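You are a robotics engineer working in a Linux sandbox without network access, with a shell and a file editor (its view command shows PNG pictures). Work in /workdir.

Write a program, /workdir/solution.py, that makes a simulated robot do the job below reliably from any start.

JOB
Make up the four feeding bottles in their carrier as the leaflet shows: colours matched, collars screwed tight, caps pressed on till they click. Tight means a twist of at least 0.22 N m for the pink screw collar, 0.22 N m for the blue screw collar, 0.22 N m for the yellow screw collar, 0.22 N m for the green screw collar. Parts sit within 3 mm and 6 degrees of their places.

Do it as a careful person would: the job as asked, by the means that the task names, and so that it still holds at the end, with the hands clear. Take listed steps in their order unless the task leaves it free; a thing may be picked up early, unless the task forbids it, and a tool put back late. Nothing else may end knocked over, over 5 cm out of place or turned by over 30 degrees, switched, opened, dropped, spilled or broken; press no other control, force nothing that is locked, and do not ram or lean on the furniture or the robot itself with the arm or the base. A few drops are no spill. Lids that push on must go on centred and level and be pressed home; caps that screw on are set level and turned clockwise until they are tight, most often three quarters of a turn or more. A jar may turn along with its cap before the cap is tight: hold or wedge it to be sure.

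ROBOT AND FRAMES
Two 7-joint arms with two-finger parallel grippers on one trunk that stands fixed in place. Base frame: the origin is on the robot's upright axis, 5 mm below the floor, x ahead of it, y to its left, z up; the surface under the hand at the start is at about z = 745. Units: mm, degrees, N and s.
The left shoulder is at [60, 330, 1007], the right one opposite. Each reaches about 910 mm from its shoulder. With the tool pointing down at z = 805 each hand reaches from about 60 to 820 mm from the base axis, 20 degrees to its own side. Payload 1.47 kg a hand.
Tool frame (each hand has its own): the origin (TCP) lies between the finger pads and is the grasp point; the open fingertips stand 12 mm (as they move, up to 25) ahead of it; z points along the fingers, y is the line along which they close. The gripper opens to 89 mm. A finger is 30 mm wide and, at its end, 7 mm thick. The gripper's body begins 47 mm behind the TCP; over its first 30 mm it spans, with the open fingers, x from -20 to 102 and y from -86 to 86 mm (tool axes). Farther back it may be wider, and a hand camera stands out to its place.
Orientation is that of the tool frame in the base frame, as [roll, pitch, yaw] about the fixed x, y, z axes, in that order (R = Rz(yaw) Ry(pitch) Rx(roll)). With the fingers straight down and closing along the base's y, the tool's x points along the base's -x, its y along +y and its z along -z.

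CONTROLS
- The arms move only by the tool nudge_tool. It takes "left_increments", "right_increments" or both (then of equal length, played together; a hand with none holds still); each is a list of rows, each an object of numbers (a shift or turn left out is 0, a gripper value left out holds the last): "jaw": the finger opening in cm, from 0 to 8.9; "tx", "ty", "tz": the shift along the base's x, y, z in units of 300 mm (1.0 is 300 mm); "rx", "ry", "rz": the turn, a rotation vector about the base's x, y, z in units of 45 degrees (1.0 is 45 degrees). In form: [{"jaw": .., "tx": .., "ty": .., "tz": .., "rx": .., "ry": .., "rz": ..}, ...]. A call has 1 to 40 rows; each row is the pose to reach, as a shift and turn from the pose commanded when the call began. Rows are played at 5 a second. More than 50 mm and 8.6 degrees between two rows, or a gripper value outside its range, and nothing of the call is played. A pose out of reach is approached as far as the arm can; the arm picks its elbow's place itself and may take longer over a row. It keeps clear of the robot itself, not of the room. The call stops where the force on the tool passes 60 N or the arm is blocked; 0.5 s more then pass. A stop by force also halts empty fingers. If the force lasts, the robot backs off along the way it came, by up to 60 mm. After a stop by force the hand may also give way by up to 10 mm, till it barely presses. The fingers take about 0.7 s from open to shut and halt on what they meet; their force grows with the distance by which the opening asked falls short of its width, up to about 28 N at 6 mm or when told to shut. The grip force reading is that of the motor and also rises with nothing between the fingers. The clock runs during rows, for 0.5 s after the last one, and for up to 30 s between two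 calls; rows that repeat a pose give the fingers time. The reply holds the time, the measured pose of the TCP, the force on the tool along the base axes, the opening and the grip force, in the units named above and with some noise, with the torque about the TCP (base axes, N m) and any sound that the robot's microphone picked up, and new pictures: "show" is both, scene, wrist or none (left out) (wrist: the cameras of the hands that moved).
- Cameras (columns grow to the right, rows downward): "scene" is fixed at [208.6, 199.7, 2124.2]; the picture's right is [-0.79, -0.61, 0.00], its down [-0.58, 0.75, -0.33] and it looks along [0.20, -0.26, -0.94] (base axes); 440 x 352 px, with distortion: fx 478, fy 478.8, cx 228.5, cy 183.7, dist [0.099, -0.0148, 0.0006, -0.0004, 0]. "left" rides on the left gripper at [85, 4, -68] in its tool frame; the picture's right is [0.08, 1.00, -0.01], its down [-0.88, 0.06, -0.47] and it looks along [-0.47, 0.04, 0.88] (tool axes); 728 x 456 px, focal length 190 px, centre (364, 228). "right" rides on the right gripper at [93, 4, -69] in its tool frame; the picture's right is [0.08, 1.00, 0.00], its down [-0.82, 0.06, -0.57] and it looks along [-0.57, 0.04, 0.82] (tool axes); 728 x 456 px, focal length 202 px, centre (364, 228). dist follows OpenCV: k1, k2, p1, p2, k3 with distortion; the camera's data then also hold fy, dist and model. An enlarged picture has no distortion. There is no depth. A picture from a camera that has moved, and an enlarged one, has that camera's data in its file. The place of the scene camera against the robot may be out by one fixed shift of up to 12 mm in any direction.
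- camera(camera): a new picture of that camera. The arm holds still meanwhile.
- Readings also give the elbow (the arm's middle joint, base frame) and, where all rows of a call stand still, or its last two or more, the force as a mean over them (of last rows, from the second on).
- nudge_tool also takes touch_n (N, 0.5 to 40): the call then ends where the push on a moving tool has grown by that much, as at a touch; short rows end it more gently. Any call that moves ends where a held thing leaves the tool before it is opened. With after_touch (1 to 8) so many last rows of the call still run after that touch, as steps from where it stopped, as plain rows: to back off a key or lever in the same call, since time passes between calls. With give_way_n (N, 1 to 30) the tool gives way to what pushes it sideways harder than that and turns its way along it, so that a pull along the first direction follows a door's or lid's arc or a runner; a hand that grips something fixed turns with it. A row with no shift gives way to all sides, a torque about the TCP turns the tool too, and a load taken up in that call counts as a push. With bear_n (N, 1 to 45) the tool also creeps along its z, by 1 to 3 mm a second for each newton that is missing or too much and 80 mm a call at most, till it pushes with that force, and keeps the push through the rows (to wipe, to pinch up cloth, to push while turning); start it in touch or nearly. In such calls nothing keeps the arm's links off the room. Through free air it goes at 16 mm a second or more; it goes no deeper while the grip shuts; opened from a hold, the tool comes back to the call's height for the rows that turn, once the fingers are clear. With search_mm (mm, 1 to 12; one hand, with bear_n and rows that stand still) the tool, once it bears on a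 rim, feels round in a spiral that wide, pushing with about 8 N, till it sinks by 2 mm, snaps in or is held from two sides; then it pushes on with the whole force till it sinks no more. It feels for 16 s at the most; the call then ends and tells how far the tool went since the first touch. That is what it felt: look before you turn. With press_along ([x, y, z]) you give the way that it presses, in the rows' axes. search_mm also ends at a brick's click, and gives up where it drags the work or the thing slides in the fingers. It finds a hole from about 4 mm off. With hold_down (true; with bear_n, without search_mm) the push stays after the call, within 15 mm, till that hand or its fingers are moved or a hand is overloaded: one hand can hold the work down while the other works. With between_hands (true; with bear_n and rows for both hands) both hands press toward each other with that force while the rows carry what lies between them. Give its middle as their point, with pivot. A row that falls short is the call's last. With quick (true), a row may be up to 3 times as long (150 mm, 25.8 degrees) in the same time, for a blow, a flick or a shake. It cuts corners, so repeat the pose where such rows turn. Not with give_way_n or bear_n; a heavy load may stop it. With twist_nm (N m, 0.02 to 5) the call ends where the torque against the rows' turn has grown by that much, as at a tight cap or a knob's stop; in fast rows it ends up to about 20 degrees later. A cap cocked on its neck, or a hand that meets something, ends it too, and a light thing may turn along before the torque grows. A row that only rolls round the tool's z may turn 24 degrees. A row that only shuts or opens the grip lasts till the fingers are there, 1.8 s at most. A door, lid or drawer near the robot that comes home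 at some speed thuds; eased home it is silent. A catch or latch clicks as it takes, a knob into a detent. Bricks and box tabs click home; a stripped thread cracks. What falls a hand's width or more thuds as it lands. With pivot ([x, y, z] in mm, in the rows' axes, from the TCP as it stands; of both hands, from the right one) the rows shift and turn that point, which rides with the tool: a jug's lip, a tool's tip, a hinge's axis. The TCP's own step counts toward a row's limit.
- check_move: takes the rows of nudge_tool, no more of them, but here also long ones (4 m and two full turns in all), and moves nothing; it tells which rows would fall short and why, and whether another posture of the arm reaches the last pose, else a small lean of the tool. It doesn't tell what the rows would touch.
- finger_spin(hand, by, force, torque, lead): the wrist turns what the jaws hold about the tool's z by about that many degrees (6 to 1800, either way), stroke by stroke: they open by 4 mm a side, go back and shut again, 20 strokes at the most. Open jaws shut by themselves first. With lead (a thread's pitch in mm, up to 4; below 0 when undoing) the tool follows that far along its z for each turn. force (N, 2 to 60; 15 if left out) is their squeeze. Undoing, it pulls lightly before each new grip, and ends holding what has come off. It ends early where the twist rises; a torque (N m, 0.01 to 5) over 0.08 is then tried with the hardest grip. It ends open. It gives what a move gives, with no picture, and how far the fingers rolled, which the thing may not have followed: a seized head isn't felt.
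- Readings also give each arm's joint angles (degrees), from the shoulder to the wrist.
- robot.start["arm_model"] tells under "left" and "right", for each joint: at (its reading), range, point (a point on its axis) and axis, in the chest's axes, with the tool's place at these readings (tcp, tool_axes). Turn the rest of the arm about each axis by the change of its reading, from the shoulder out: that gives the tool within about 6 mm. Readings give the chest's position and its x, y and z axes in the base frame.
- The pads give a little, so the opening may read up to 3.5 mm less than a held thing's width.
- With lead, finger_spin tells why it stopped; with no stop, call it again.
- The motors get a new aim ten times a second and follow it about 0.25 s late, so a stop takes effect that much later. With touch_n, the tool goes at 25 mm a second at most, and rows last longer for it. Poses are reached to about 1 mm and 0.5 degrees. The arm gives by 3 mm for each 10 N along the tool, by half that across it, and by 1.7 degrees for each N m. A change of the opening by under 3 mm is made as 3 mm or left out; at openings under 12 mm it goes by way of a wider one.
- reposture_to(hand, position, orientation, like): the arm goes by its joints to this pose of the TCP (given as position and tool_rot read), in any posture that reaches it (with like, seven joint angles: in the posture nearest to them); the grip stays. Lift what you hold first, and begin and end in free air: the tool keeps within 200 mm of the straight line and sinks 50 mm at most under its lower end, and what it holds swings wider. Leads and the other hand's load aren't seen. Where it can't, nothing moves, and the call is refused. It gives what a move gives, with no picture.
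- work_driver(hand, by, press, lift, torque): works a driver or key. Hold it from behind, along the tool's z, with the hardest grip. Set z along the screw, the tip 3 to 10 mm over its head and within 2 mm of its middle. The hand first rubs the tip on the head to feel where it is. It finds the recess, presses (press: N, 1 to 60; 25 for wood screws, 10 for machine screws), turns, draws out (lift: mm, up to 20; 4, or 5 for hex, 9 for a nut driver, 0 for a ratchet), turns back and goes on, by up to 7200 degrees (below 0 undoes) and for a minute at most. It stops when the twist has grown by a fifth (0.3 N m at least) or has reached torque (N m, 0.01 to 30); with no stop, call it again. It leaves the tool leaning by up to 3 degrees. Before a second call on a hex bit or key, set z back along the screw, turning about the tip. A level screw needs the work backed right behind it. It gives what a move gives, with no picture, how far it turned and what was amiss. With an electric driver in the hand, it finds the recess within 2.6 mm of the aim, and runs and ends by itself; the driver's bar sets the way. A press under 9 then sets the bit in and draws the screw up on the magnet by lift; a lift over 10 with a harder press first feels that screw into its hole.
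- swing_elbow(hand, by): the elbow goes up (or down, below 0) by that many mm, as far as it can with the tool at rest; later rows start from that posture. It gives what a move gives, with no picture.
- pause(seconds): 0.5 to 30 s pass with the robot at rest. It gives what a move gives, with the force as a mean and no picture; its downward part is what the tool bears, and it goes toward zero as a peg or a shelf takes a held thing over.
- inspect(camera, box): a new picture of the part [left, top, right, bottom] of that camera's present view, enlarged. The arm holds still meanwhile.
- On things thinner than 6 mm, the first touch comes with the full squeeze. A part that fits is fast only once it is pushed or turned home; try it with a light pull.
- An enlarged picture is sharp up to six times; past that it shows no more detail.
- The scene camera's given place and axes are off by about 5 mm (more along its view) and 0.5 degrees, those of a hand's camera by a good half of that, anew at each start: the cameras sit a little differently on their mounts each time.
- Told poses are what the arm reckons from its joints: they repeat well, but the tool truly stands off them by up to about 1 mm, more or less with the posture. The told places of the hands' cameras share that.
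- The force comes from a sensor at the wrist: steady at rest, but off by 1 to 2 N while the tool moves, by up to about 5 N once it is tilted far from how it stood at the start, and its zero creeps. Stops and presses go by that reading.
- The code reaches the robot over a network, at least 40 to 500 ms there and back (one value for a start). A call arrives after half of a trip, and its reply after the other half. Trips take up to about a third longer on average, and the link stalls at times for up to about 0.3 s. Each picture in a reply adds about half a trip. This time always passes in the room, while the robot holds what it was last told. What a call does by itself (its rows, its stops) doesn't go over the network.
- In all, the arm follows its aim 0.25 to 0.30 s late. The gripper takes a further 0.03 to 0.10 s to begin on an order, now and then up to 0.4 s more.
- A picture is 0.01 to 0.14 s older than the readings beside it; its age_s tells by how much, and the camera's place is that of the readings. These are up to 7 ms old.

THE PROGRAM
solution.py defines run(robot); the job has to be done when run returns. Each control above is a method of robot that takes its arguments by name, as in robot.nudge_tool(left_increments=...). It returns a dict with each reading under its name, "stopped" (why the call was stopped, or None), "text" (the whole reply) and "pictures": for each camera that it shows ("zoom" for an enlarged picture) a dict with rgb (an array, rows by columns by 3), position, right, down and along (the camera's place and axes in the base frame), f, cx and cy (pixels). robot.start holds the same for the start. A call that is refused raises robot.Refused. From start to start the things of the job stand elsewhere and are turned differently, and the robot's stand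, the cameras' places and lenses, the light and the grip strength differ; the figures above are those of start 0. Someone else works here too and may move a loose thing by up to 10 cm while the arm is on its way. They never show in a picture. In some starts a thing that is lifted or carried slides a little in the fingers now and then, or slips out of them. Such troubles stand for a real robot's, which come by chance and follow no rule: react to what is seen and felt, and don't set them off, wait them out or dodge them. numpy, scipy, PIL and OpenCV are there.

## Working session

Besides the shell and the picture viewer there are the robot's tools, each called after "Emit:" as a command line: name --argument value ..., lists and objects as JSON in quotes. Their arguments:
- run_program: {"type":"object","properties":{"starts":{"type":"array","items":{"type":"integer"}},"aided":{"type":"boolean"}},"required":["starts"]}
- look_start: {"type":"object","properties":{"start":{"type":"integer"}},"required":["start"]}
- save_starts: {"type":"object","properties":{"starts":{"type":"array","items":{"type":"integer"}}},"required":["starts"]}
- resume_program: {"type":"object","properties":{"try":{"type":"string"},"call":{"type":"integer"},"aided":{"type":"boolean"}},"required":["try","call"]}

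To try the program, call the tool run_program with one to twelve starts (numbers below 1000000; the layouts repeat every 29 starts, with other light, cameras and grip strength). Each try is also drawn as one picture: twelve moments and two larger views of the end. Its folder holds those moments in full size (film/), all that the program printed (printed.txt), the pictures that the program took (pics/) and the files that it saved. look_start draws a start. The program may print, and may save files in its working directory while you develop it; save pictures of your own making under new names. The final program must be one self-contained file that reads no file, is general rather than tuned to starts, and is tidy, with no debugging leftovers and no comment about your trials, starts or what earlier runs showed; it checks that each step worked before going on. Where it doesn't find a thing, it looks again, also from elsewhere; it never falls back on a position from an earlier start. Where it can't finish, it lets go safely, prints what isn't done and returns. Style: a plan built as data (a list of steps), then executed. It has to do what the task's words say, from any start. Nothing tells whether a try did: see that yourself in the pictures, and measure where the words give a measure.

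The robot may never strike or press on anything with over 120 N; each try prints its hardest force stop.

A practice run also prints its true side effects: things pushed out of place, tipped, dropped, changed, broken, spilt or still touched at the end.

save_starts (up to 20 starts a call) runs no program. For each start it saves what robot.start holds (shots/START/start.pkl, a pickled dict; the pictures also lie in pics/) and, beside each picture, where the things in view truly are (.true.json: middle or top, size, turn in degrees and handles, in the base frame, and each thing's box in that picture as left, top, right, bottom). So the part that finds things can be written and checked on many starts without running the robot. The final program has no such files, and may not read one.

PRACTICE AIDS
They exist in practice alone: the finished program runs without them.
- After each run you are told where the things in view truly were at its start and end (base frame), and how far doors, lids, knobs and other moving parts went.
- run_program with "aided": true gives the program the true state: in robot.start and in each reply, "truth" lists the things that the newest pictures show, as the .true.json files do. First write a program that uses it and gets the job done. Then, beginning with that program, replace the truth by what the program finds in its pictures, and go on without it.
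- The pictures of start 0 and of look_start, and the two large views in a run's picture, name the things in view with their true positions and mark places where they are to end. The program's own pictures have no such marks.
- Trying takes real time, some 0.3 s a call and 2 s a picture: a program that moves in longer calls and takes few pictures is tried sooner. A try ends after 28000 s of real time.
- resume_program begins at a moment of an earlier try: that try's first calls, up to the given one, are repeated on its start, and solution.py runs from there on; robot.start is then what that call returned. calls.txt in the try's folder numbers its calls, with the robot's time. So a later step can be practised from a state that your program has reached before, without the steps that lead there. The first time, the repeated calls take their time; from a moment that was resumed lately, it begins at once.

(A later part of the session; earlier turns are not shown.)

```bash
cd /workdir && cat dev/src/c_vision.py
```

```text
# ---------------------------------------------------------------- seeing

@dataclass
class Lens:
    """What has been learnt about a hand camera: the error of its mount and its colour cast."""
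    error: np.ndarray = field(default_factory=lambda: np.zeros(6))
    gain: np.ndarray = field(default_factory=lambda: np.ones(3))


def edge_field(rgb):
    """Edges as complex numbers: the angle is twice that of the edge's normal, size 1 is barely visible."""
    rgb = cv2.GaussianBlur(rgb, (0, 0), 0.8)
    slope = (cv2.Sobel(rgb, -1, 1, 0) + 1j * cv2.Sobel(rgb, -1, 0, 1)) / 8
    edges = (slope ** 2).mean(-1)
    return (edges / (2.5 * np.median(np.abs(edges)) + (0.3 + rgb.mean(-1) / 200) ** 2)).astype(np.complex64)


def soften(edges, blur):
    edges = edges / (np.abs(edges) + 4)
    return cv2.GaussianBlur(edges[..., None].view(np.float32), (0, 0), blur).view(np.complex64)[..., 0]


class View:
    """One picture with its camera; pixels are complex numbers (column + i row)."""

    def __init__(self, picture, lens, blinds=()):
        self.lens, self.rgb, self.f = lens, np.float32(picture["rgb"]), picture["f"]
        self.centre = complex(picture["cx"] - 0.5, picture["cy"] - 0.5)
        self.told = np.array(picture["position"]), np.array([picture[k] for k in ("right", "down", "along")]).T
        self.open = np.pad(np.ones(np.subtract(self.rgb.shape[:2], 6), np.float32), 3)
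        for *point, radius in blinds:
            if (point - self.eye) @ self.axes[:, 2] > 1.5 * radius:
                rim = self.pixels(point + circle(1, 0.5) * (radius + 1.5) @ frame(unit(point - self.eye)).T)
                cv2.fillConvexPoly(self.open, np.int32(np.c_[rim.real, rim.imag]), 0)
        self.edges = edge_field(self.rgb) * self.open

    @property
    def eye(self):
        return self.told[0] + self.told[1] @ self.lens.error[:3]

    @property
    def axes(self):
        return self.told[1] @ Rot.from_rotvec(self.lens.error[3:], degrees=True).as_matrix()

    def pixels(self, points):
        local = (points - self.eye.astype(points.dtype)) @ self.axes.astype(points.dtype)
        return self.centre + self.f * (local[..., 0] + 1j * local[..., 1]) / np.maximum(local[..., 2], 1)

    def unsqueezed(self, centre, R, ratio):
        """The view in which a part looks round again that has been squeezed to a ratio of its width along R's y."""
        warp, view = R * [min(1 / ratio, 1.02), ratio, 1] @ R.T, copy(self)
        view.told = centre + np.linalg.solve(warp, self.eye - centre), warp @ self.axes
        view.lens = Lens(gain=self.lens.gain)
        return view

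    def read(self, image, pixels):
        rows, columns = image.shape[:2]
        return image[np.clip(pixels.imag + 0.5, 0, rows - 1).astype(int),
                     np.clip(pixels.real + 0.5, 0, columns - 1).astype(int)]

    def trust(self, points):
        """How well the picture shows each point: best from close by, not at all where it is blind."""
        return self.read(self.open, self.pixels(points)) * (300 / length(points - self.eye)) ** 4

    def hsv(self):
        return cv2.split(cv2.cvtColor(cv2.blur(self.rgb, (3, 3)) * np.float32(self.lens.gain), cv2.COLOR_RGB2HSV))

    def likeness(self, colour):
        """How much each pixel looks like a colour, or like white for None."""
        hue, saturation, value = self.hsv()
        if colour is None:
            return np.exp(-(saturation / 0.22) ** 2) * value / np.percentile(value, 99.5)
        off = (hue - HUES[colour] + 180) % 360 - 180
        return np.exp(-(off / 28) ** 2) * np.tanh((saturation / 0.42) ** 2) * np.minimum(value / 40, 1)


def facing(foot, axis, eye):
    """Axes of a part (or of a stack of poses) with x toward an eye."""
    return frame(axis, np.cross(axis, eye - foot) + 1e-6)


class Trace:
    """One part's outline in one view, with the picture's edges sampled across it."""

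    STEP = 0.15

    def __init__(self, view, part, cover, reach):
        axes = facing(part.foot, part.axis, view.eye)
        local, tangents = outline(part.kind, (view.eye - part.foot) @ axes / part.size)
        points = part.foot + local * part.size @ axes.T
        shown = view.read(view.open, view.pixels(points)) > 0
        for other in cover:
            shown[shown] = ~other.hides(points[shown], view.eye)
        self.view, self.side, self.local, points = view, axes[:, 1], local[shown], points[shown]
        self.pixels = view.pixels(points)
        across = unit(np.cross(tangents[shown] @ axes.T, points - view.eye))
        normal = 1j * (view.pixels(points + 0.1 * tangents[shown] @ axes.T) - self.pixels) + 1e-9
        self.normal = normal * ((view.pixels(points + across) - self.pixels) / normal).real
        self.peaks = self.edge_peaks(int(reach / self.STEP))

    def edge_peaks(self, count):
        """Strength (0 to 1) of the edges that run along the outline, at each step across it."""
        if not len(self.pixels):
            return np.zeros((0, 2 * count + 1), np.float32)
        at = np.complex64(self.pixels[:, None] + self.normal[:, None] * self.STEP * np.arange(-count - 1, count + 2))
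        edges = cv2.remap(self.view.edges[..., None].view(np.float32), at[..., None].view(np.float32), None,
                          cv2.INTER_CUBIC).view(np.complex64)[..., 0]
        power = np.maximum((edges * (np.abs(self.normal) / self.normal)[:, None] ** 2).real - 0.6 * np.abs(edges), 0)
        peak = (power[:, 1:-1] > power[:, :-2]) & (power[:, 1:-1] >= power[:, 2:])
        return np.float32(peak * (power ** 1.5 / (power ** 1.5 + 2))[:, 1:-1])

    def offsets(self, part):
        """How far, across itself, the outline moves when the part takes another pose."""
        points = part.foot + self.local * part.size @ frame(part.axis, self.side).T
        return ((self.view.pixels(points) - self.pixels) / self.normal).real


def spread_peaks(peaks, blur):
    """Each peak widened to a bell, keeping the highest where bells overlap."""
    out = peaks.copy()
    for k in range(1, min(int(2.5 * blur / Trace.STEP) + 1, peaks.shape[1])):
        bell = np.float32(np.exp(-0.5 * (k * Trace.STEP / blur) ** 2))
        np.maximum(out[:, k:], peaks[:, :-k] * bell, out=out[:, k:])
        np.maximum(out[:, :-k], peaks[:, k:] * bell, out=out[:, :-k])
    return out


def fit(views, posed, spread, cover=()):
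    """Lay outlines on the pictures' edges.

    posed(values) gives the parts for some free values, each expected within about its spread of zero.
    Returns the parts at the best values, each with its match.
    """
    spread, x, random = np.array(spread, float), np.zeros(len(spread)), np.random.default_rng(0)
    grain = max(0.3, 0.6 * min(length(posed(x)[0].foot - view.eye) / view.f for view in views))
    for reach, blurs in ((12, (4, 3, 2, 1.5, 1)), (4, (1.5, 1)), (4, ())):
        parts = posed(x * spread)
        traces = [(i, Trace(view, part, [*cover, *(p for p in parts if p is not part)], reach))
                  for view in views for i, part in enumerate(parts)]
        peaks = np.vstack([trace.peaks for _, trace in traces])
        if len(peaks) < 15:
            return [replace(part, match=0.0) for part in parts]
        nudged = [posed((x + 0.01 * e) * spread) for e in np.eye(len(x))]
        J = np.array([np.concatenate([trace.offsets(n[i]) for i, trace in traces]) for n in nudged]).T * 100
        across = (np.arange(peaks.shape[1]) - peaks.shape[1] // 2) * Trace.STEP
        step, scatter = np.zeros(len(x)), np.eye(len(x)) * (reach / 12) ** 3
        for blur in blurs:
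            tries = np.vstack([step, random.multivariate_normal(step, scatter, 150 * len(x))])
            few = slice(None, None, len(peaks) // 300 + 1)
            table = np.pad(spread_peaks(peaks[few], min(blur * grain, 2))[:, 1:-1], ((0, 0), (1, 1)))
            cells = np.clip((tries @ J[few].T - across[0]) / Trace.STEP + 0.5, 0, len(across) - 1).astype(int)
            score = table[np.arange(len(table)), cells].mean(1) - 0.004 * ((x + tries) ** 2).sum(1)
            best = tries[np.argsort(-score)[:8 * len(x)]]
            step, scatter = best[0], np.atleast_2d(np.cov(best.T)) + 1e-4 * np.eye(len(x))
        for _ in range(8):
            pull = peaks * np.exp(-0.5 * ((across - (J @ step)[:, None]) / (1.3 * grain)) ** 2)
            weight, target = pull.max(1), across[pull.argmax(1)]
            step = np.linalg.solve(J.T * weight @ J + 2 * np.eye(len(x)), J.T * weight @ target - 2 * x)
        x = x + step
    owner = np.concatenate([np.full(len(trace.peaks), i) for i, trace in traces])
    return [replace(part, match=weight[owner == i].sum() / max((owner == i).sum(), 15))
            for i, part in enumerate(posed(x * spread))]


def refit(views, part, shift, lean=0.01, cover=()):
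    """Fit one part's place and lean, given how far each may be off."""
    return fit(views, lambda v: [part.moved(v[:3], v[3:])], [*shift, lean, lean], cover)[0]


def plainer(near, far):
    """Of two fits the one that assumes less, unless the other is clearly better."""
    return far if far.match > near.match + 0.06 else near


def colour_share(views, maps, points):
    """The mean of per-view likeness maps at points, weighted by how well each view shows them."""
    trust = np.array([view.trust(points) for view in views])
    seen = np.array([view.read(image, view.pixels(points)) for view, image in zip(views, maps)])
    return (trust * seen).sum(0) / (trust.sum(0) + 0.02)


def core_points(kind, size, foot, axis):
    ring = (circle(1, 1.1) * kind.core[0] + Z * kind.core[1]) * size
    return foot[..., None, :] + ring @ np.swapaxes(frame(axis), -1, -2)


def shows(views, part, least=0.6):
    """Whether a fitted part is really there, going by its outline and its colour."""
    points = core_points(part.kind, part.size, part.foot, part.axis)
    seen = points[sum(view.trust(points) for view in views) > 0]
    share = colour_share(views, [view.likeness(part.colour) for view in views], seen).sum() / max(len(seen), 1)
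    log("shows", part.kind.name, part.colour, part.foot, "tilt %.1f match %.2f colour %.2f" % (part.tilt, part.match, share))  #dev
    keep(views, part)  #dev
    return part.match + np.interp(share, [0, 0.28, 1], [0, 0.22, 0.32]) + 0.18 * bool(part.kind.clear) > least


def in_batches(function, *arrays):
    """A function of rows, applied a few thousand rows at a time to spare memory."""
    return np.concatenate([function(*(a[i:i + 4000] for a in arrays)) for i in range(0, len(arrays[0]), 4000)])


def search(views, kind, size, colour, spots, tilts, count):
    """The likeliest poses of a kind of part that rests at one of the tilts over one of the spots."""
    maps = [view.likeness(colour) for view in views]
    edges = [soften(view.edges, 1.0) for view in views]
    busy = [cv2.blur(np.abs(soften(view.edges, 1.5)) ** 2, (int(view.f / 6),) * 2) for view in views]

    def promise(cores):
        share = colour_share(views, maps, core_points(kind, size, cores - Z * size * kind.core[1], Z)).mean(1)
        return share * np.tanh(colour_share(views, busy, cores) / 0.035) ** 2

    def merit(feet, axes):
        middles = feet + axes * size * height(kind) / 2
        total, weight = np.zeros(len(feet)), np.full(len(feet), 0.05)
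        for view, soft in zip(views, edges):
            trust = view.trust(middles)
            near = trust > 0.1
            table = outlines(kind)[(angle(axes[near], view.eye - middles[near]) / 5).astype(int)]
            table = table @ np.float32(size * facing(feet[near], axes[near], view.eye).transpose(0, 2, 1))[:, None]
            points = np.float32(feet[near])[:, None] + table[:, 0]
            pixels = view.pixels(points)
            run = view.pixels(points + table[:, 1]) - pixels + 1e-6
            total[near] -= trust[near] * (view.read(soft, pixels) * np.conj(run) / run).real.mean(1)
            weight[near] += trust[near] * view.read(view.open, pixels).mean(1)
        return total / weight * np.sqrt(colour_share(views, maps, core_points(kind, size, feet, axes)).mean(1))

    feet, axes = [], []
    for tilt in tilts:
        heads = leaning(tilt, np.linspace(0, 360, int(45 * np.sin(np.radians(tilt))) + 1, endpoint=False))
        cores = spots + Z * size * (rest_height(kind, tilt) + kind.core[1] * heads[0, 2])
        cores = cores[np.argsort(-in_batches(promise, cores))[:int(40000 / len(heads) ** 0.9)]]
        feet.append((cores[:, None] - heads * size * kind.core[1]).reshape(-1, 3))
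        axes.append(np.tile(heads, (len(cores), 1)))
    feet, axes, found = np.vstack(feet), np.vstack(axes), []
    score, middles = in_batches(merit, feet, axes), feet + axes * size * height(kind) / 2
    for _ in range(count):
        i = score.argmax()
        found.append(Part(kind, feet[i].copy(), axes[i].copy(), size, colour, score[i]))
        score[(length(middles - middles[i]) < 15) & (axes @ axes[i] > 0.85)] = -1
    return found


CELL, CHART = 3.0, ((120, 1170), (-750, 750))


def chart(views, z, draw):
    """A plan of the level z, as the mean over views of draw(view, its pixels of the plan's cells)."""
    x, y = np.meshgrid(np.arange(*CHART[0], CELL), np.arange(*CHART[1], CELL))
    points = np.dstack([x, y, np.full_like(x, z)])
    trust = [cv2.erode(view.trust(points), np.ones((5, 5))) for view in views]
    return sum(t * draw(view, view.pixels(points)) for t, view in zip(trust, views)) / (sum(trust) + 0.01)


def draw_edges(view, pixels):
    flat = cv2.remap(cv2.blur(view.rgb, (2, 2)), np.float32(pixels.real + 0.5), np.float32(pixels.imag + 0.5),
                     cv2.INTER_LINEAR, borderMode=cv2.BORDER_REFLECT)
    return soften(edge_field(flat), 0.5)


def stamp_on(plan, points, weights, yaws, allowed=True):
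    """Best score, place and yaw of a pattern of weighted points on a plan; complex weights are edges."""
    half, best = int(length(points).max() / CELL) + 2, (-np.inf,)
    for yaw in yaws:
        cells = np.round(points @ turn(Z, yaw)[:2, :2].T / CELL).astype(int) + half
        stamp = np.zeros((2 * half + 1,) * 2, np.complex64)
        np.add.at(stamp, (cells[:, 1], cells[:, 0]), weights * np.exp(2j * np.radians(yaw) * np.iscomplexobj(weights)))
        score = allowed * sum(cv2.filter2D(np.float32(part(plan)), -1, part(stamp), borderType=cv2.BORDER_CONSTANT)
                              for part in (np.real, np.imag)) / np.abs(weights).sum()
        row, column = np.unravel_index(score.argmax(), score.shape)
        if score[row, column] > best[0]:
            best = score[row, column], np.array([CHART[0][0] + column * CELL, CHART[1][0] + row * CELL]), yaw
    return best


@dataclass
class Carrier:
    centre: np.ndarray      # on the table
    yaw: float
    size: float
    match: float = 0.0

    def rings(self):
        feet = self.centre + self.size * (leaning(90, self.yaw + 45 + 90 * np.arange(4)) * PITCH * 2 ** 0.5 + Z * PLATE)
        return [Part(RING, foot, Z, self.size) for foot in feet]

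    def refit(self, views, shift, yaw, size=1e-5, cover=()):
        rings = fit(views, lambda v: Carrier(self.centre + v[:3], self.yaw + v[3], self.size + v[4]).rings(),
                    [*shift, yaw, size], cover)
        across, size = rings[0].foot - rings[1].foot, rings[0].size
        return Carrier(np.mean([ring.foot for ring in rings], 0) - Z * PLATE * size,
                       np.degrees(np.arctan2(across[1], across[0])), size, np.mean([ring.match for ring in rings]))


def spot_carrier(views, table, sizes):
    """The carrier's four rings in whichever view shows them best, for a guess of the table's height."""
    out, best = circle(31, 3), []
    for view, size in product(views, sizes):
        plan = chart([view], table + size * (PLATE + height(RING)), draw_edges)
        points = np.vstack([ring.foot + out * RING.core[0] * size for ring in Carrier(0 * Z, 0, size).rings()])
        score, place, yaw = stamp_on(plan, points[:, :2], np.tile((out @ [1, 1j, 0]) ** 2, 4), range(-45, 45, 5))
        best.append((score, Carrier(np.array([*place, table]), yaw, size, score), view))
    return max(best, key=lambda b: b[0])[1:]


def calibrate(lens, views, carrier, plate=None, size=None):
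    """Find a camera's mount error from views of the carrier from several sides; returns the carrier.

    The height of the carrier's plate and its size are given where they are known already.
    """
    def jostled(start, v):
        spin = Rot.from_rotvec(v[3:], degrees=True).as_matrix()
        return [replace(r, foot=start.centre + v[:3] + spin @ (r.foot - start.centre), axis=spin @ Z)
                for r in start.rings()]

    def marks(view, rings):
        return view.pixels(np.array([ring.at(z) for ring in rings for z in (0, height(RING))]))

    def misses(v):
        lens.error = v[:6]
        rings = Carrier(v[6:9], *v[9:]).rings()
        off = np.concatenate([(marks(view, rings) - seen) * length(view.eye - v[6:9]) / view.f for view, seen in good])
        level = (v[8] - carrier.centre[2]) / 30 if plate is None else v[8] + PLATE * v[10] - plate
        return np.r_[off.real, off.imag, v[:3] / 8, v[3:6] * 1.2, level, 3000 * (v[10] - size) if size else 0]

    good = []
    for view in views:
        rough = carrier.refit([view], (5, 5, 5), 1.5)
        rings = fit([view], lambda v: jostled(rough, v), [1, 1, 1, 0.5, 0.5, 0.3])
        if np.median([ring.match for ring in rings]) > 0.5:
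            good.append((view, marks(view, rings)))
    if len(good) < 3:
        raise Trouble("the carrier is not where it was seen")
    v = least_squares(misses, np.r_[lens.error, carrier.centre, carrier.yaw, carrier.size], x_scale="jac").x
    if np.abs(misses(v)).max() > 2:
        lens.error = np.zeros(6)
        raise Trouble("the views of the carrier disagree")
    return Carrier(v[6:9], *v[9:], 1.0)
```

```bash
cd /workdir && sed -n 268,455p dev/src/g_job.py
```

```text
        seen = plainer(*(refit([view], giver.load, [shift] * 3, lean) for shift, lean in ((1.5, 1.5), (5, 8))))
        if not shows([view], seen):
            raise Trouble(f"the {part.kind.name} is not seen in the other hand")
        p, R = take.grip.pose(seen, take.R[:, 1])
        taker.go(p + way * 45, R)
        if taker.feel(p, R, way) > 2.5:
            taker.go(p + way * 70)
            raise Trouble("the hands met too early")
        try:
            self.grasp(taker, seen, take.grip)
            giver.let_go()
        finally:
            empty = giver if taker.held else taker
            empty.go(empty.aim[0] - empty.R[:, 2] * 80, pace=20)
        self.park(giver)
        return taker

    def place(self, hand, colour):
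        """Set the part in a hand on its seat, let go, and look whether it sits."""
        kind, scene, clicks = hand.held.part.kind, self.scene, hand.clicks
        for _ in range(4):
            stance = self.best(self.placings(hand, [hand.held], kind, colour), f"set the {kind.name} in place")
            top = (scene.stacks[colour] or [scene.ring(colour)])[-1]
            self.hover(stance, top.head)
            if not self.sight_load(hand):
                hand.check_load(doubt=True)
                raise Trouble(f"the {kind.name} is not seen in the fingers")
            self.sight_stack(self.look(hand, [top.head, scene.ring(colour).foot], 62), colour, [hand.load])
            seat = scene.seat(kind, colour)
            p, R = hand.held.pose(seat.moved(Z * hand.held.proud), stance.R[:, 1])
            if angle(R[:, 2], stance.R[:, 2]) < 5:
                if self.settle(hand, p, R):
                    break
                self.lift(hand, 30)
        else:
            raise Trouble(f"the {kind.name} does not go onto its seat")
        hand.let_go()
        scene.stacks[colour].append(seat)
        self.lift(hand, 36)
        self.check_top(stance, colour)
        if kind is CAP and hand.clicks > clicks:
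            self.fast[CAP].append(colour)

    def settle(self, hand, p, R):
        """Feel a held part down onto its seat, and where it catches just short of that, a little to each side.

        Tells whether it may be let go. A collar that has reached its thread would lift the bottle, so it stays.
        """
        kind = hand.held.part.kind
        seated, caught = {COLLAR: (4, 8.5), CAP: (4, 8.5), TEAT: (3, 12)}.get(kind, (3, 3))
        left = self.lower(hand, p - Z * 0.7, R, gently=15) - 0.7
        log("placed", kind.name, "left %.1f" % left, hand.p - p, hand.force)  #dev
        for shift in np.vstack([0 * X, circle(1, 1.6) * 0.9, circle(1, 1.1) * 1.9]):
            if not seated < left < 14:
                break
            depth, touch = (5, 8) if kind is COLLAR and left < caught else (0.7, 4)
            hand.go(p + shift + Z * (left + 2.5), R)
            left = hand.feel(p + shift - Z * depth, R, gently=20, touch=touch) - depth
            log("   again", shift, "left %.1f" % left)  #dev
            hand.check_load()
        return left < caught

    def check_top(self, stance, colour):
        """Look whether the top part of a stack sits as it should; if it does not seem to, look from elsewhere too."""
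        scene, views = self.scene, []
        seat = scene.stacks[colour][-1]
        cover = [part for part in scene.stacked() + scene.carrier.rings() if part is not seat]
        for elsewhere in (False, True):
            self.hover(stance, seat.head, slant=22, elsewhere=elsewhere)
            views.append(self.look(stance.hand, [seat.head, scene.ring(colour).foot], 42))
            seen = plainer(*(refit(views, seat, *spread, cover) for spread in (((1.5, 1.5, 1), 1), ((4, 4, 5), 8))))
            log("top", seat.kind.name, colour, seen.middle - seat.middle, "tilt %.1f" % seen.tilt)  #dev
            shown = shows(views, seen)
            if shown and sits(seen, seat):
                if length(shift := (seen.middle - seat.middle) * [1, 1, 0]) > 2:
                    scene.stacks[colour] = [part.moved(shift) for part in scene.stacks[colour]]
                return seen
        scene.stacks[colour].pop()
        if not shown:
            raise Trouble(f"the {seat.kind.name} is not in its place in the {colour} pocket")
        scene.loose.append(seen)
        raise Rethink(f"the {seat.kind.name} in the {colour} pocket sits askew")

    def free_spots(self, hand):
        """Some roomy spots on the trays, well apart, the handiest first."""
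        spots = grid(np.arange(*CHART[0], 15), np.arange(*CHART[1], 15), [0])
        spots = spots[self.scene.on_tray(spots, -40)]
        spots[:, 2] = self.scene.floor(spots)
        room = np.minimum(self.scene.obstacles().query(spots + Z * 25)[0], 60)
        costs, found = length(spots - hand.chain.points[0] - X * 450) / 20 - room + [10 * self.whim() for _ in spots], []
        for _ in range(10):
            found.append(spots[costs.argmin()])
            costs[length(spots - found[-1]) < 35] = np.inf
        return found

    def put_back(self, hand):
        """Set the part in a hand down on a free spot of a tray, upright if the grip allows."""
        scene, kind, around = self.scene, hand.held.part.kind, self.scene.obstacles()
        leans = [*product((0, *kind.tilts)[kind is TUBE:], (180, 90, 270, 0)), *product([hand.load.tilt], range(0, 360, 45))]
        for (tilt, heading), spot in product(leans, self.free_spots(hand)):
            axis = leaning(tilt, heading)
            foot = spot + (Z * rest_height(kind, tilt) - axis * [1, 1, 0] * height(kind) / 2) * scene.size
            part = replace(hand.load, foot=foot, axis=axis)
            for stance in self.stances(hand, part, [hand.held])[:1] if around.query(part.cloud())[0].min() > 6 else ():
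                self.park(self.other(hand))
                self.travel(hand, stance.p + Z * 130, stance.R, stance.q)
                hand.feel(stance.p - Z * 3, stance.R)
                hand.let_go()
                scene.loose.append(part)
                return self.lift(hand, 70)
        raise Trouble(f"there is no room to set the {kind.name} down")

    def make_room(self, kind):
        """Set aside the standing part that is nearest to a loose one of a kind; tells whether there was one."""
        loose = self.scene.loose
        pairs = [(length(part.middle - stuck.middle), part) for part, stuck in product(loose, loose)
                 if stuck.kind is kind and part.kind is not kind and not part.fallen]
        for gap, part in sorted(pairs, key=lambda pair: pair[0]):
            upright = grips(part, BANDS[part.kind][:1], TILTS[:5])
            if gap < 110 and (stances := [s for hand in self.hands for s in self.stances(hand, part, upright)]):
                stance = self.best(stances, f"take the {part.kind.name}")
                self.pick(part, stance)
                self.put_back(stance.hand)
                return True
        return False

    def add(self, kind):
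        """Take one part of a kind and set it in a pocket that lacks it."""
        choice = self.choose(kind, self.lacking(kind))
        if not choice and self.make_room(kind):
            raise Rethink(f"room had to be made round the {kind.name}")
        if not choice:
            raise Trouble(f"no {kind.name} was found that a hand can take")
        part, stance, colour = choice
        self.taken.append(stance)
        self.pick(part, stance)
        hand = stance.hand
        if not self.placings(hand, [hand.held], kind, colour):
            hand = self.hand_over(hand, colour)
        self.place(hand, colour)

    # ---- screwing

    def plan_twist(self, colour):
        """A stance that holds a bottle from the side, and the other hand's stances along a stroke on its collar."""
        bottle, collar = self.scene.seat(BOTTLE, colour), self.scene.seat(COLLAR, colour).moved(-Z * 4)
        stack, options = [self.scene.seat(kind, colour) for kind in (BOTTLE, TUBE, TEAT, COLLAR)], []
        for holder, turner in permutations(self.hands):
            holds = self.stances(holder, bottle, grips(bottle, HOLDING_BANDS, (72, 80, 87)), stack)[:16]
            turns = self.stances(turner, collar, grips(collar, BANDS[COLLAR][:1], TILTS[:7] + (40,)), stack) if holds else []
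            balls = np.array([stance.balls() for stance in turns])
            for hold in holds if turns else ():
                apart = np.minimum(*(gap_between(balls + [0, 0, rise, 0], hold.balls()) for rise in (0, 30)))
                arms_apart = gap_between(bulky(balls), bulky(hold.balls()))
                free = {(stance.grip, stance.spin): replace(stance, cost=stance.cost + 4 * np.exp(-wide / 15))
                        for stance, gap, wide in zip(turns, apart, arms_apart) if gap > 7 and wide > 15}
                tried = sum(old.hand is holder and length(old.p - hold.p) < 30 and angle(old.R[:, 2], hold.R[:, 2]) < 25
                            for old in self.holds)
                for stance in free.values():
                    stroke = [stance]
                    while len(stroke) < 12 and (after := free.get((stance.grip, (stroke[-1].spin - 10) % 360))):
                        if np.abs(after.q - stroke[-1].q).max() > 0.6:
                            break
                        stroke.append(after)
                        cost = hold.cost + 2 * stance.grip.cost + max(s.cost for s in stroke) + 10 / (len(stroke) - 1)
                        options.append((cost + 2 * tried, hold, list(stroke)))
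        return min([option for option in options if len(option[2]) > 3], key=lambda option: option[0], default=None)

    def screw(self, colour):
        """Hold a bottle with one hand and screw its collar tight with the other."""
        plan, scene = self.plan_twist(colour), self.scene
        if not plan:
            raise Trouble(f"the hands cannot both get at the {colour} bottle")
        _, hold, stroke = plan
        holder, middle = hold.hand, stroke[len(stroke) // 2]
        turner, grip = middle.hand, middle.grip
        log("twist", colour, plan[0], holder.side, hold.R[:, 2], hold.p, np.degrees(hold.q), "turner tilt", angle(grip.part.axis, -Z), len(stroke))  #dev
        self.holds.append(hold)
        self.park(turner)
        self.travel(holder, hold.p + Z * 125, hold.R, hold.q, jaw=hold.grip.width + SPARE + 2)
        if self.lower(holder, hold.p, hold.R, gently=0, touch=6) > 3:
            raise Trouble(f"the hand met something beside the {colour} bottle")
        holder.shut_on(hold.grip, loaded=True)
        collar = scene.stacks[colour][-1]
        self.hover(middle, collar.head, jaw=grip.width + SPARE, slant=15)
        view = self.look(turner, collar.middle, 50)
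        collar = plainer(*(refit([view], collar, *spread, scene.stacks[colour][:-1]) for spread in (((2, 2, 1), 1), ((3, 3, 4), 6))))
        if not shows([view], collar):
```

```bash
cd /workdir && cat dev/src/e_scene.py dev/src/d_kin.py
```

```text
# ---------------------------------------------------------------- the work place

def own_colour(kind, pocket):
    """The colour of the part of a kind that belongs in a pocket."""
    return {TUBE: "teal", TEAT: "latex", CAP: None}.get(kind, pocket)


def rectangle(sides, step):
    return along_line(np.array([(1, 1, 0), (-1, 1, 0), (-1, -1, 0), (1, -1, 0), (1, 1, 0)]) * [*sides, 0] / 2, step)


def within(points, centre, yaw, sides):
    return (np.abs((points[..., :2] - centre[:2]) @ turn(Z, yaw)[:2, :2]) < np.divide(sides, 2)).all(-1)


def overlap(a, b):
    """Whether two sightings claim the same room."""
    room = 22 if TUBE in (a.kind, b.kind) else 30
    return min(length(a.middle - b.middle), length(a.at(a.kind.core[1]) - b.at(b.kind.core[1]))) < room


def sits(part, seat):
    """Whether a part is level and down on its seat, or so near it that screwing or pressing does the rest."""
    off = part.at(part.kind.core[1]) - seat.at(part.kind.core[1])
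    proud, tilt = {COLLAR: (9, 12), CAP: (5.5, 6)}.get(part.kind, (3, 5))
    return length(off[:2]) < 10 and off[2] < proud and part.tilt < tilt


class Scene:
    """Everything known about the table top."""

    def __init__(self, carrier):
        self.carrier, self.table, self.size = carrier, carrier.centre[2], carrier.size
        self.trays, self.leaflet, self.pockets = [], None, {}
        self.loose, self.doubted = [], []
        self.stacks = {colour: [] for colour in COLOURS}

    def ring(self, colour):
        return replace(self.carrier.rings()[self.pockets[colour]], colour=colour)

    def seat(self, kind, colour):
        """A part as it is to sit in the pocket of a colour."""
        base = self.ring(colour).foot
        if self.stacks[colour]:
            base[:2] = self.stacks[colour][0].foot[:2]
        return Part(kind, base + Z * SEATS[kind] * self.size, Z, self.size, own_colour(kind, colour))

    def stacked(self, but=None):
        return [part for colour, stack in self.stacks.items() if colour != but for part in stack]

    def move_carrier(self, carrier):
        carrier = replace(carrier, yaw=(carrier.yaw - self.carrier.yaw + 45) % 90 - 45 + self.carrier.yaw,
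                          centre=np.r_[carrier.centre[:2], self.table], size=self.size)
        shifts = [new.foot - old.foot for new, old in zip(carrier.rings(), self.carrier.rings())]
        self.stacks = {colour: [part.moved(shifts[self.pockets[colour]]) for part in stack]
                       for colour, stack in self.stacks.items()}
        self.carrier = carrier

    def on_tray(self, points, margin=0):
        return np.any([within(points, *tray, np.multiply(TRAY, self.size) + 2 * margin) for tray in self.trays], 0)

    def on_carrier(self, points):
        return within(points, self.carrier.centre, self.carrier.yaw, np.multiply(CARRIER, self.size))

    def floor(self, points):
        return self.table + self.size * np.maximum(TRAY_FLOOR * self.on_tray(points), PLATE * self.on_carrier(points))

    def grounded(self, part):
        """A sighting, raised if need be so that it does not reach into what it rests on."""
        points = part.cloud()
        return part.moved(Z * max(0, self.floor(points).min() - points[:, 2].min()))

    def fixtures(self):
        """Points on the trays' rims and posts and on the leaflet."""
        rim = rectangle(TRAY, 3) + Z * TRAY_RIM
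        tray = np.vstack([rim, *(skin(POST) + [*post, TRAY_FLOOR] for post in POSTS)]) * self.size
        sheet = grid(np.arange(-LEAFLET[0] / 2 - 8, LEAFLET[0] / 2 + 9, 4), np.arange(0, LEAFLET[1], 4))
        pieces = [(tray, pose) for pose in self.trays] + [(sheet @ [Y, leaning(LEAFLET_LEAN, 0)], self.leaflet)]
        return np.vstack([centre + points @ turn(Z, yaw).T for points, (centre, yaw) in pieces])

    def obstacles(self, but=()):
        parts = [part for part in self.loose + self.stacked() + self.carrier.rings()
                 if not any(part.kind is own.kind and overlap(part, own) for own in but)]
        return cKDTree(np.vstack([self.fixtures(), *(part.cloud() for part in parts)]), compact_nodes=False,
                       balanced_tree=False)

    def find_fixtures(self, views):
        """Find the trays by their rims, and behind them the leaflet's foot as a pale strip on the coloured table."""
        def draw_paper(view, pixels):
            return np.clip((0.2 - view.read(view.hsv()[1], pixels)) / 0.05, -1, 1)

        cells = np.dstack(np.meshgrid(np.arange(*CHART[0], CELL), np.arange(*CHART[1], CELL)))
        edges = chart(views, self.table + TRAY_RIM * self.size, draw_edges)
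        rim = rectangle(TRAY, CELL)[:, :2] * self.size
        found = [stamp_on(edges, rim[1:], -unit(np.diff(rim, axis=0)).dot([1, 1j]) ** 2, np.arange(-50, 50, 1.0),
                          side * (cells[..., 1] - self.carrier.centre[1]) > 60) for side in (1, -1)]
        strip = grid(np.arange(3, 20, CELL), np.arange(-LEAFLET[0] / 2, LEAFLET[0] / 2, CELL))
        beside = grid(np.arange(3, 30, CELL), LEAFLET[0] / 2 + np.arange(6, 90, CELL)) @ [[1, 0.6], [0, 1]]
        points = np.vstack([strip, strip * [-1, 1], beside, beside * [1, -1]])
        self.trays = [(np.r_[place, self.table], yaw) for _, place, yaw in found]
        behind = (cells[..., 0] > np.mean([place[0] for place, _ in self.trays]) + 50) & ~self.on_tray(cells, 10)
        weights = np.where(np.arange(len(points)) < len(strip), 1.5, -1.0)
        _, place, yaw = stamp_on(chart(views, self.table, draw_paper), points, weights, np.arange(-45, 45, 1.0), behind)
        self.leaflet = np.r_[place, self.table], yaw

    def name_pockets(self, views):
        rings = np.array([core_points(RING, self.size, ring.foot, Z) for ring in self.carrier.rings()])
        shares = [colour_share(views, [view.likeness(colour) for view in views], rings).mean(1) for colour in COLOURS]
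        self.pockets = dict(zip(COLOURS, linear_sum_assignment(shares, maximize=True)[1]))

    def sightings(self, views, kind, colour, count):
        """Fitted sightings of a kind of part; lying poses are tried unless enough stand plainly upright."""
        spots = grid(np.arange(200, 1020, 2.5), np.arange(-720, 720, 2.5), [0])
        spots[:, 2] = self.floor(spots)
        spots = spots[sum(view.trust(spots) for view in views) > 0.15]
        found = []
        for tilts in ((0,), kind.tilts):
            for guess in search(views, kind, self.size, colour, spots, tilts, 2 * count + 3):
                near = sorted(views, key=lambda view: -view.trust(guess.middle))[:3]
                part = refit(near, guess, (2, 2, 2 if guess.tilt else 0.5), 5 if guess.tilt or kind is TUBE else 0.01)
                doubts = sum(p.kind is kind and overlap(p, part) and angle(p.axis, part.axis) < 25 for p in self.doubted)
                if not any(overlap(part, other) for other in self.stacked()):
                    found.append(replace(self.grounded(part), match=np.sqrt(part.match * max(guess.match, 0)) - 0.1 * doubts))
            if sum(part.match > (0.4 if kind is BOTTLE else 0.48) for part in found) >= count:
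                break
        return found

    def perched(self, views):
        """Add to the stacks what is seen to sit on them, and return what is seen to sit on them badly."""
        found = []
        for colour, stack in self.stacks.items():
            if 0 < len(stack) < len(SEATS):
                seat = self.seat(list(SEATS)[len(stack)], colour)
                near = sorted(views, key=lambda view: -view.trust(seat.middle))[:2]
                part = plainer(*(refit(near, seat, *spread, self.stacked()) for spread in (((2, 2, 1), 1), ((4, 4, 5), 8))))
                if shows(near, part, 0.7):
                    if sits(part, seat):
                        stack.append(seat)
                    else:
                        found.append(part)
        return found

    def take_stock(self, views, kinds):
        """Find the parts of these kinds that are not known to be in place."""
        found = self.perched(views)
        wanted = Counter((kind, own_colour(kind, colour)) for kind in kinds for colour, stack in self.stacks.items()
                         if kind not in [part.kind for part in stack])
        found += [part for (kind, colour), count in wanted.items() for part in self.sightings(views, kind, colour, count)]
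        self.loose = []
        for part in sorted(found, key=lambda part: -part.match):
            if part.match > 0.25 and wanted[part.kind, part.colour] and not any(overlap(part, p) for p in self.loose):
                wanted[part.kind, part.colour] -= 1
                self.loose.append(part)
        for part in self.loose:  #dev
            log("stock", part.kind.name, part.colour, part.middle, "tilt %.0f match %.2f" % (part.tilt, part.match))  #dev
        log("missing", [(k[0].name, k[1], n) for k, n in wanted.items() if n])  #dev


# ---------------------------------------------------------------- the robot's own shape

class Chain:
    """Batched forward and inverse kinematics of one arm, from the robot's own arm model."""

    EASY = np.radians([0, 15, 0, 100, 0, 70, 0])

    def __init__(self, start, side):
        model = start["arm_model"][side]
        chest, axes = np.array(start["chest position"]), np.array(start["chest axes"]).T
        self.zero = np.radians(model["at"])
        self.points = np.array(model["point"]) @ axes.T + chest
        self.axes = unit(np.array(model["axis"]) @ axes.T)
        self.tcp = axes @ model["tcp"] + chest
        self.tool = Rot.from_matrix(axes @ np.array(model["tool_axes"]).T).as_matrix()
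        self.low, self.high = np.radians(np.array(model["range"]) + [12, -12]).T
        self.low[[3, 5]] = np.radians([45, -40])

    def forward(self, q):
        """TCP, tool axes, joint points and joint axes for rows of joint angles."""
        R, t = np.tile(np.eye(3), (len(q), 1, 1)), np.zeros((len(q), 3))
        points, axes = [], []
        for j in range(7):
            points.append(R @ self.points[j] + t)
            axes.append(R @ self.axes[j])
            R = R @ Rot.from_rotvec(np.outer(q[:, j] - self.zero[j], self.axes[j])).as_matrix()
            t = points[-1] - R @ self.points[j]
        return R @ self.tcp + t, R @ self.tool, np.stack(points, 1), np.stack(axes, 1)

    def solve(self, p, R, near=None, rounds=40):
        """Elbow-up postures for rows of tool poses, and a strain for each (infinite when out of reach)."""
        wrist = p - 250 * R[:, :, 2] - self.points[0]
        q = np.tile(self.EASY, (len(p), 1))
        q[:, 0] = np.arctan2(wrist[:, 1], wrist[:, 0]) * np.sign(self.axes[0, 2])
        q = q if near is None else np.array(near)
        for i in range(rounds):
            at, tool, points, axes = self.forward(q)
            spin = Rot.from_matrix(R @ tool.transpose(0, 2, 1)).as_rotvec()
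            error = np.hstack([(p - at) / 300, spin if i > 4 else np.cross(tool[:, :, 2], R[:, :, 2])])
            J = np.concatenate([np.cross(axes, at[:, None] - points) / 300, axes], 2)
            J = J * np.where((q <= self.low) | (q >= self.high), [0.3] * 6 + [1], 1.0)[..., None]
            ease = (self.EASY - q) * [0, 0, 0.3, 0, 0.03, 0.03, 0.02] * (i < rounds - 10)
            gram = J.transpose(0, 2, 1) @ J + 0.003 * np.eye(6)
            step = (J @ np.linalg.solve(gram, (error - np.einsum("nji,nj->ni", J, ease))[..., None]))[..., 0] + ease
            q += step / np.maximum(1, np.abs(step[:, :6]).max(1, keepdims=True) / 0.4)
            q[:, :6] = np.clip(q[:, :6], self.low[:6], self.high[:6])
            q[:, 6] = (q[:, 6] + np.pi) % (2 * np.pi) - np.pi
        reached = (length(error) < 0.01) & (np.abs(q[:, 6]) < self.high[6])
        return q, np.where(reached, (q - self.EASY) ** 2 @ [0.05, 0, 0.5, 0.3, 0.25, 0.15, 0.15], np.inf)

    def swing(self, p, R, near):
        """Tool poses as the joints go evenly from one pose to another, or from and to the nearest in reach."""
        return self.forward(np.linspace(*self.solve(p, R, near, 20)[0], 25))[:2]


def fingertip(opening):
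    """How far the fingertips stand ahead of the TCP."""
    return float(np.interp(opening, [22, 44, 56, 70, 89], [24.8, 23.3, 21.4, 18.2, 12.0]))


def finger_balls(opening):
    """Balls (x, y, z, radius) in the tool frame that fill both fingers."""
    tip, y = fingertip(opening), opening / 2
    balls = np.vstack([grid(np.linspace(-12, 12, 5), [y + 3.5], [tip - 3, tip - 8], [3.5]),
                       grid([-9, 0, 9], [y + 6.5], tip - np.array([15, 25, 35, 44]), [6.5])])
    return np.vstack([balls, balls * [1, -1, 1, 1]])


def palm_balls(opening, camera):
    """Balls in the tool frame that fill the finger links, the gripper's body, its camera and the wrist."""
    knuckle = (opening / 2 + 12, fingertip(opening) - 48)
    bend = (np.interp(opening, [0, 20, 56, 89], [45, 54, 69, 80]), np.interp(opening, [20, 56, 89], [-46, -54, -65]))
    links = np.array([(0, y, z, 9) for y, z in along_line([knuckle, bend, (50, -80)], 13)])
    body = [grid([-15, 2, 19], [-40, -20, 0, 20, 40], [-56], [10.5]), grid([2], [-24, 0, 24], [-77], [30]),
            grid([0], [-15, 15], [-108, -135], [38]), grid([0], [0], [-170, -205, -245], [44]),
            grid([-44], [-9, 9], [-92, -109], [15]), [(*(camera + [7, 0, -13]), 21)],
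            [(*(camera / 2 + [22, 0, -66]), 13)]]
    return np.vstack([links, links * [1, -1, 1, 1], *body])


def arm_balls(chain, q):
    """Balls in the base frame from the arm's foot to its wrist, for rows of joint angles."""
    points, axes = (np.swapaxes(rows, 0, 1) for rows in chain.forward(q)[2:])
    shoulder, elbow, wrist = points[[0, 3, 5]]
    back = axes[4] * np.sign((axes[4] * (elbow - wrist)).sum(1, keepdims=True))
    balls = [(shoulder - Z * 110, 70), ((shoulder + points[2]) / 2, 65), ((elbow + wrist + back * 240) / 2, 58)]
    balls += [(wrist + back * far, 50) for far in (120, 180, 240)]
    for side in (1, -1):
        balls += [(shoulder + side * axes[1] * 55, 70), (elbow + side * axes[3] * 60, 62),
                  (wrist + side * axes[5] * 42, 52), (wrist + side * axes[5] * 42 + back * 65, 48)]
    return np.stack([np.c_[centres, np.full(len(q), radius)] for centres, radius in balls], 1)


def bulky(balls):
    """Of rows of balls, only those of the arm and of the gripper's thick end."""
    return balls[..., balls.reshape(-1, *balls.shape[-2:])[0, :, 3] > 35, :]


def carried(balls, p, R):
    """Tool-frame balls at rows of tool poses."""
    centres = p[:, None] + balls[:, :3] @ R.transpose(0, 2, 1)
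    return np.concatenate([centres, np.broadcast_to(balls[:, 3:], (*centres.shape[:2], 1))], 2)


def gap_between(balls, others):
    """Least gap between each row of balls and one other set of balls."""
    a, b = balls[..., :3], others[:, :3]
    apart = np.sqrt(np.maximum((a ** 2).sum(-1)[..., None] + (b ** 2).sum(-1) - 2 * a @ b.T, 0))
    return (apart - balls[..., 3:] - others[:, 3]).min((-1, -2))
```

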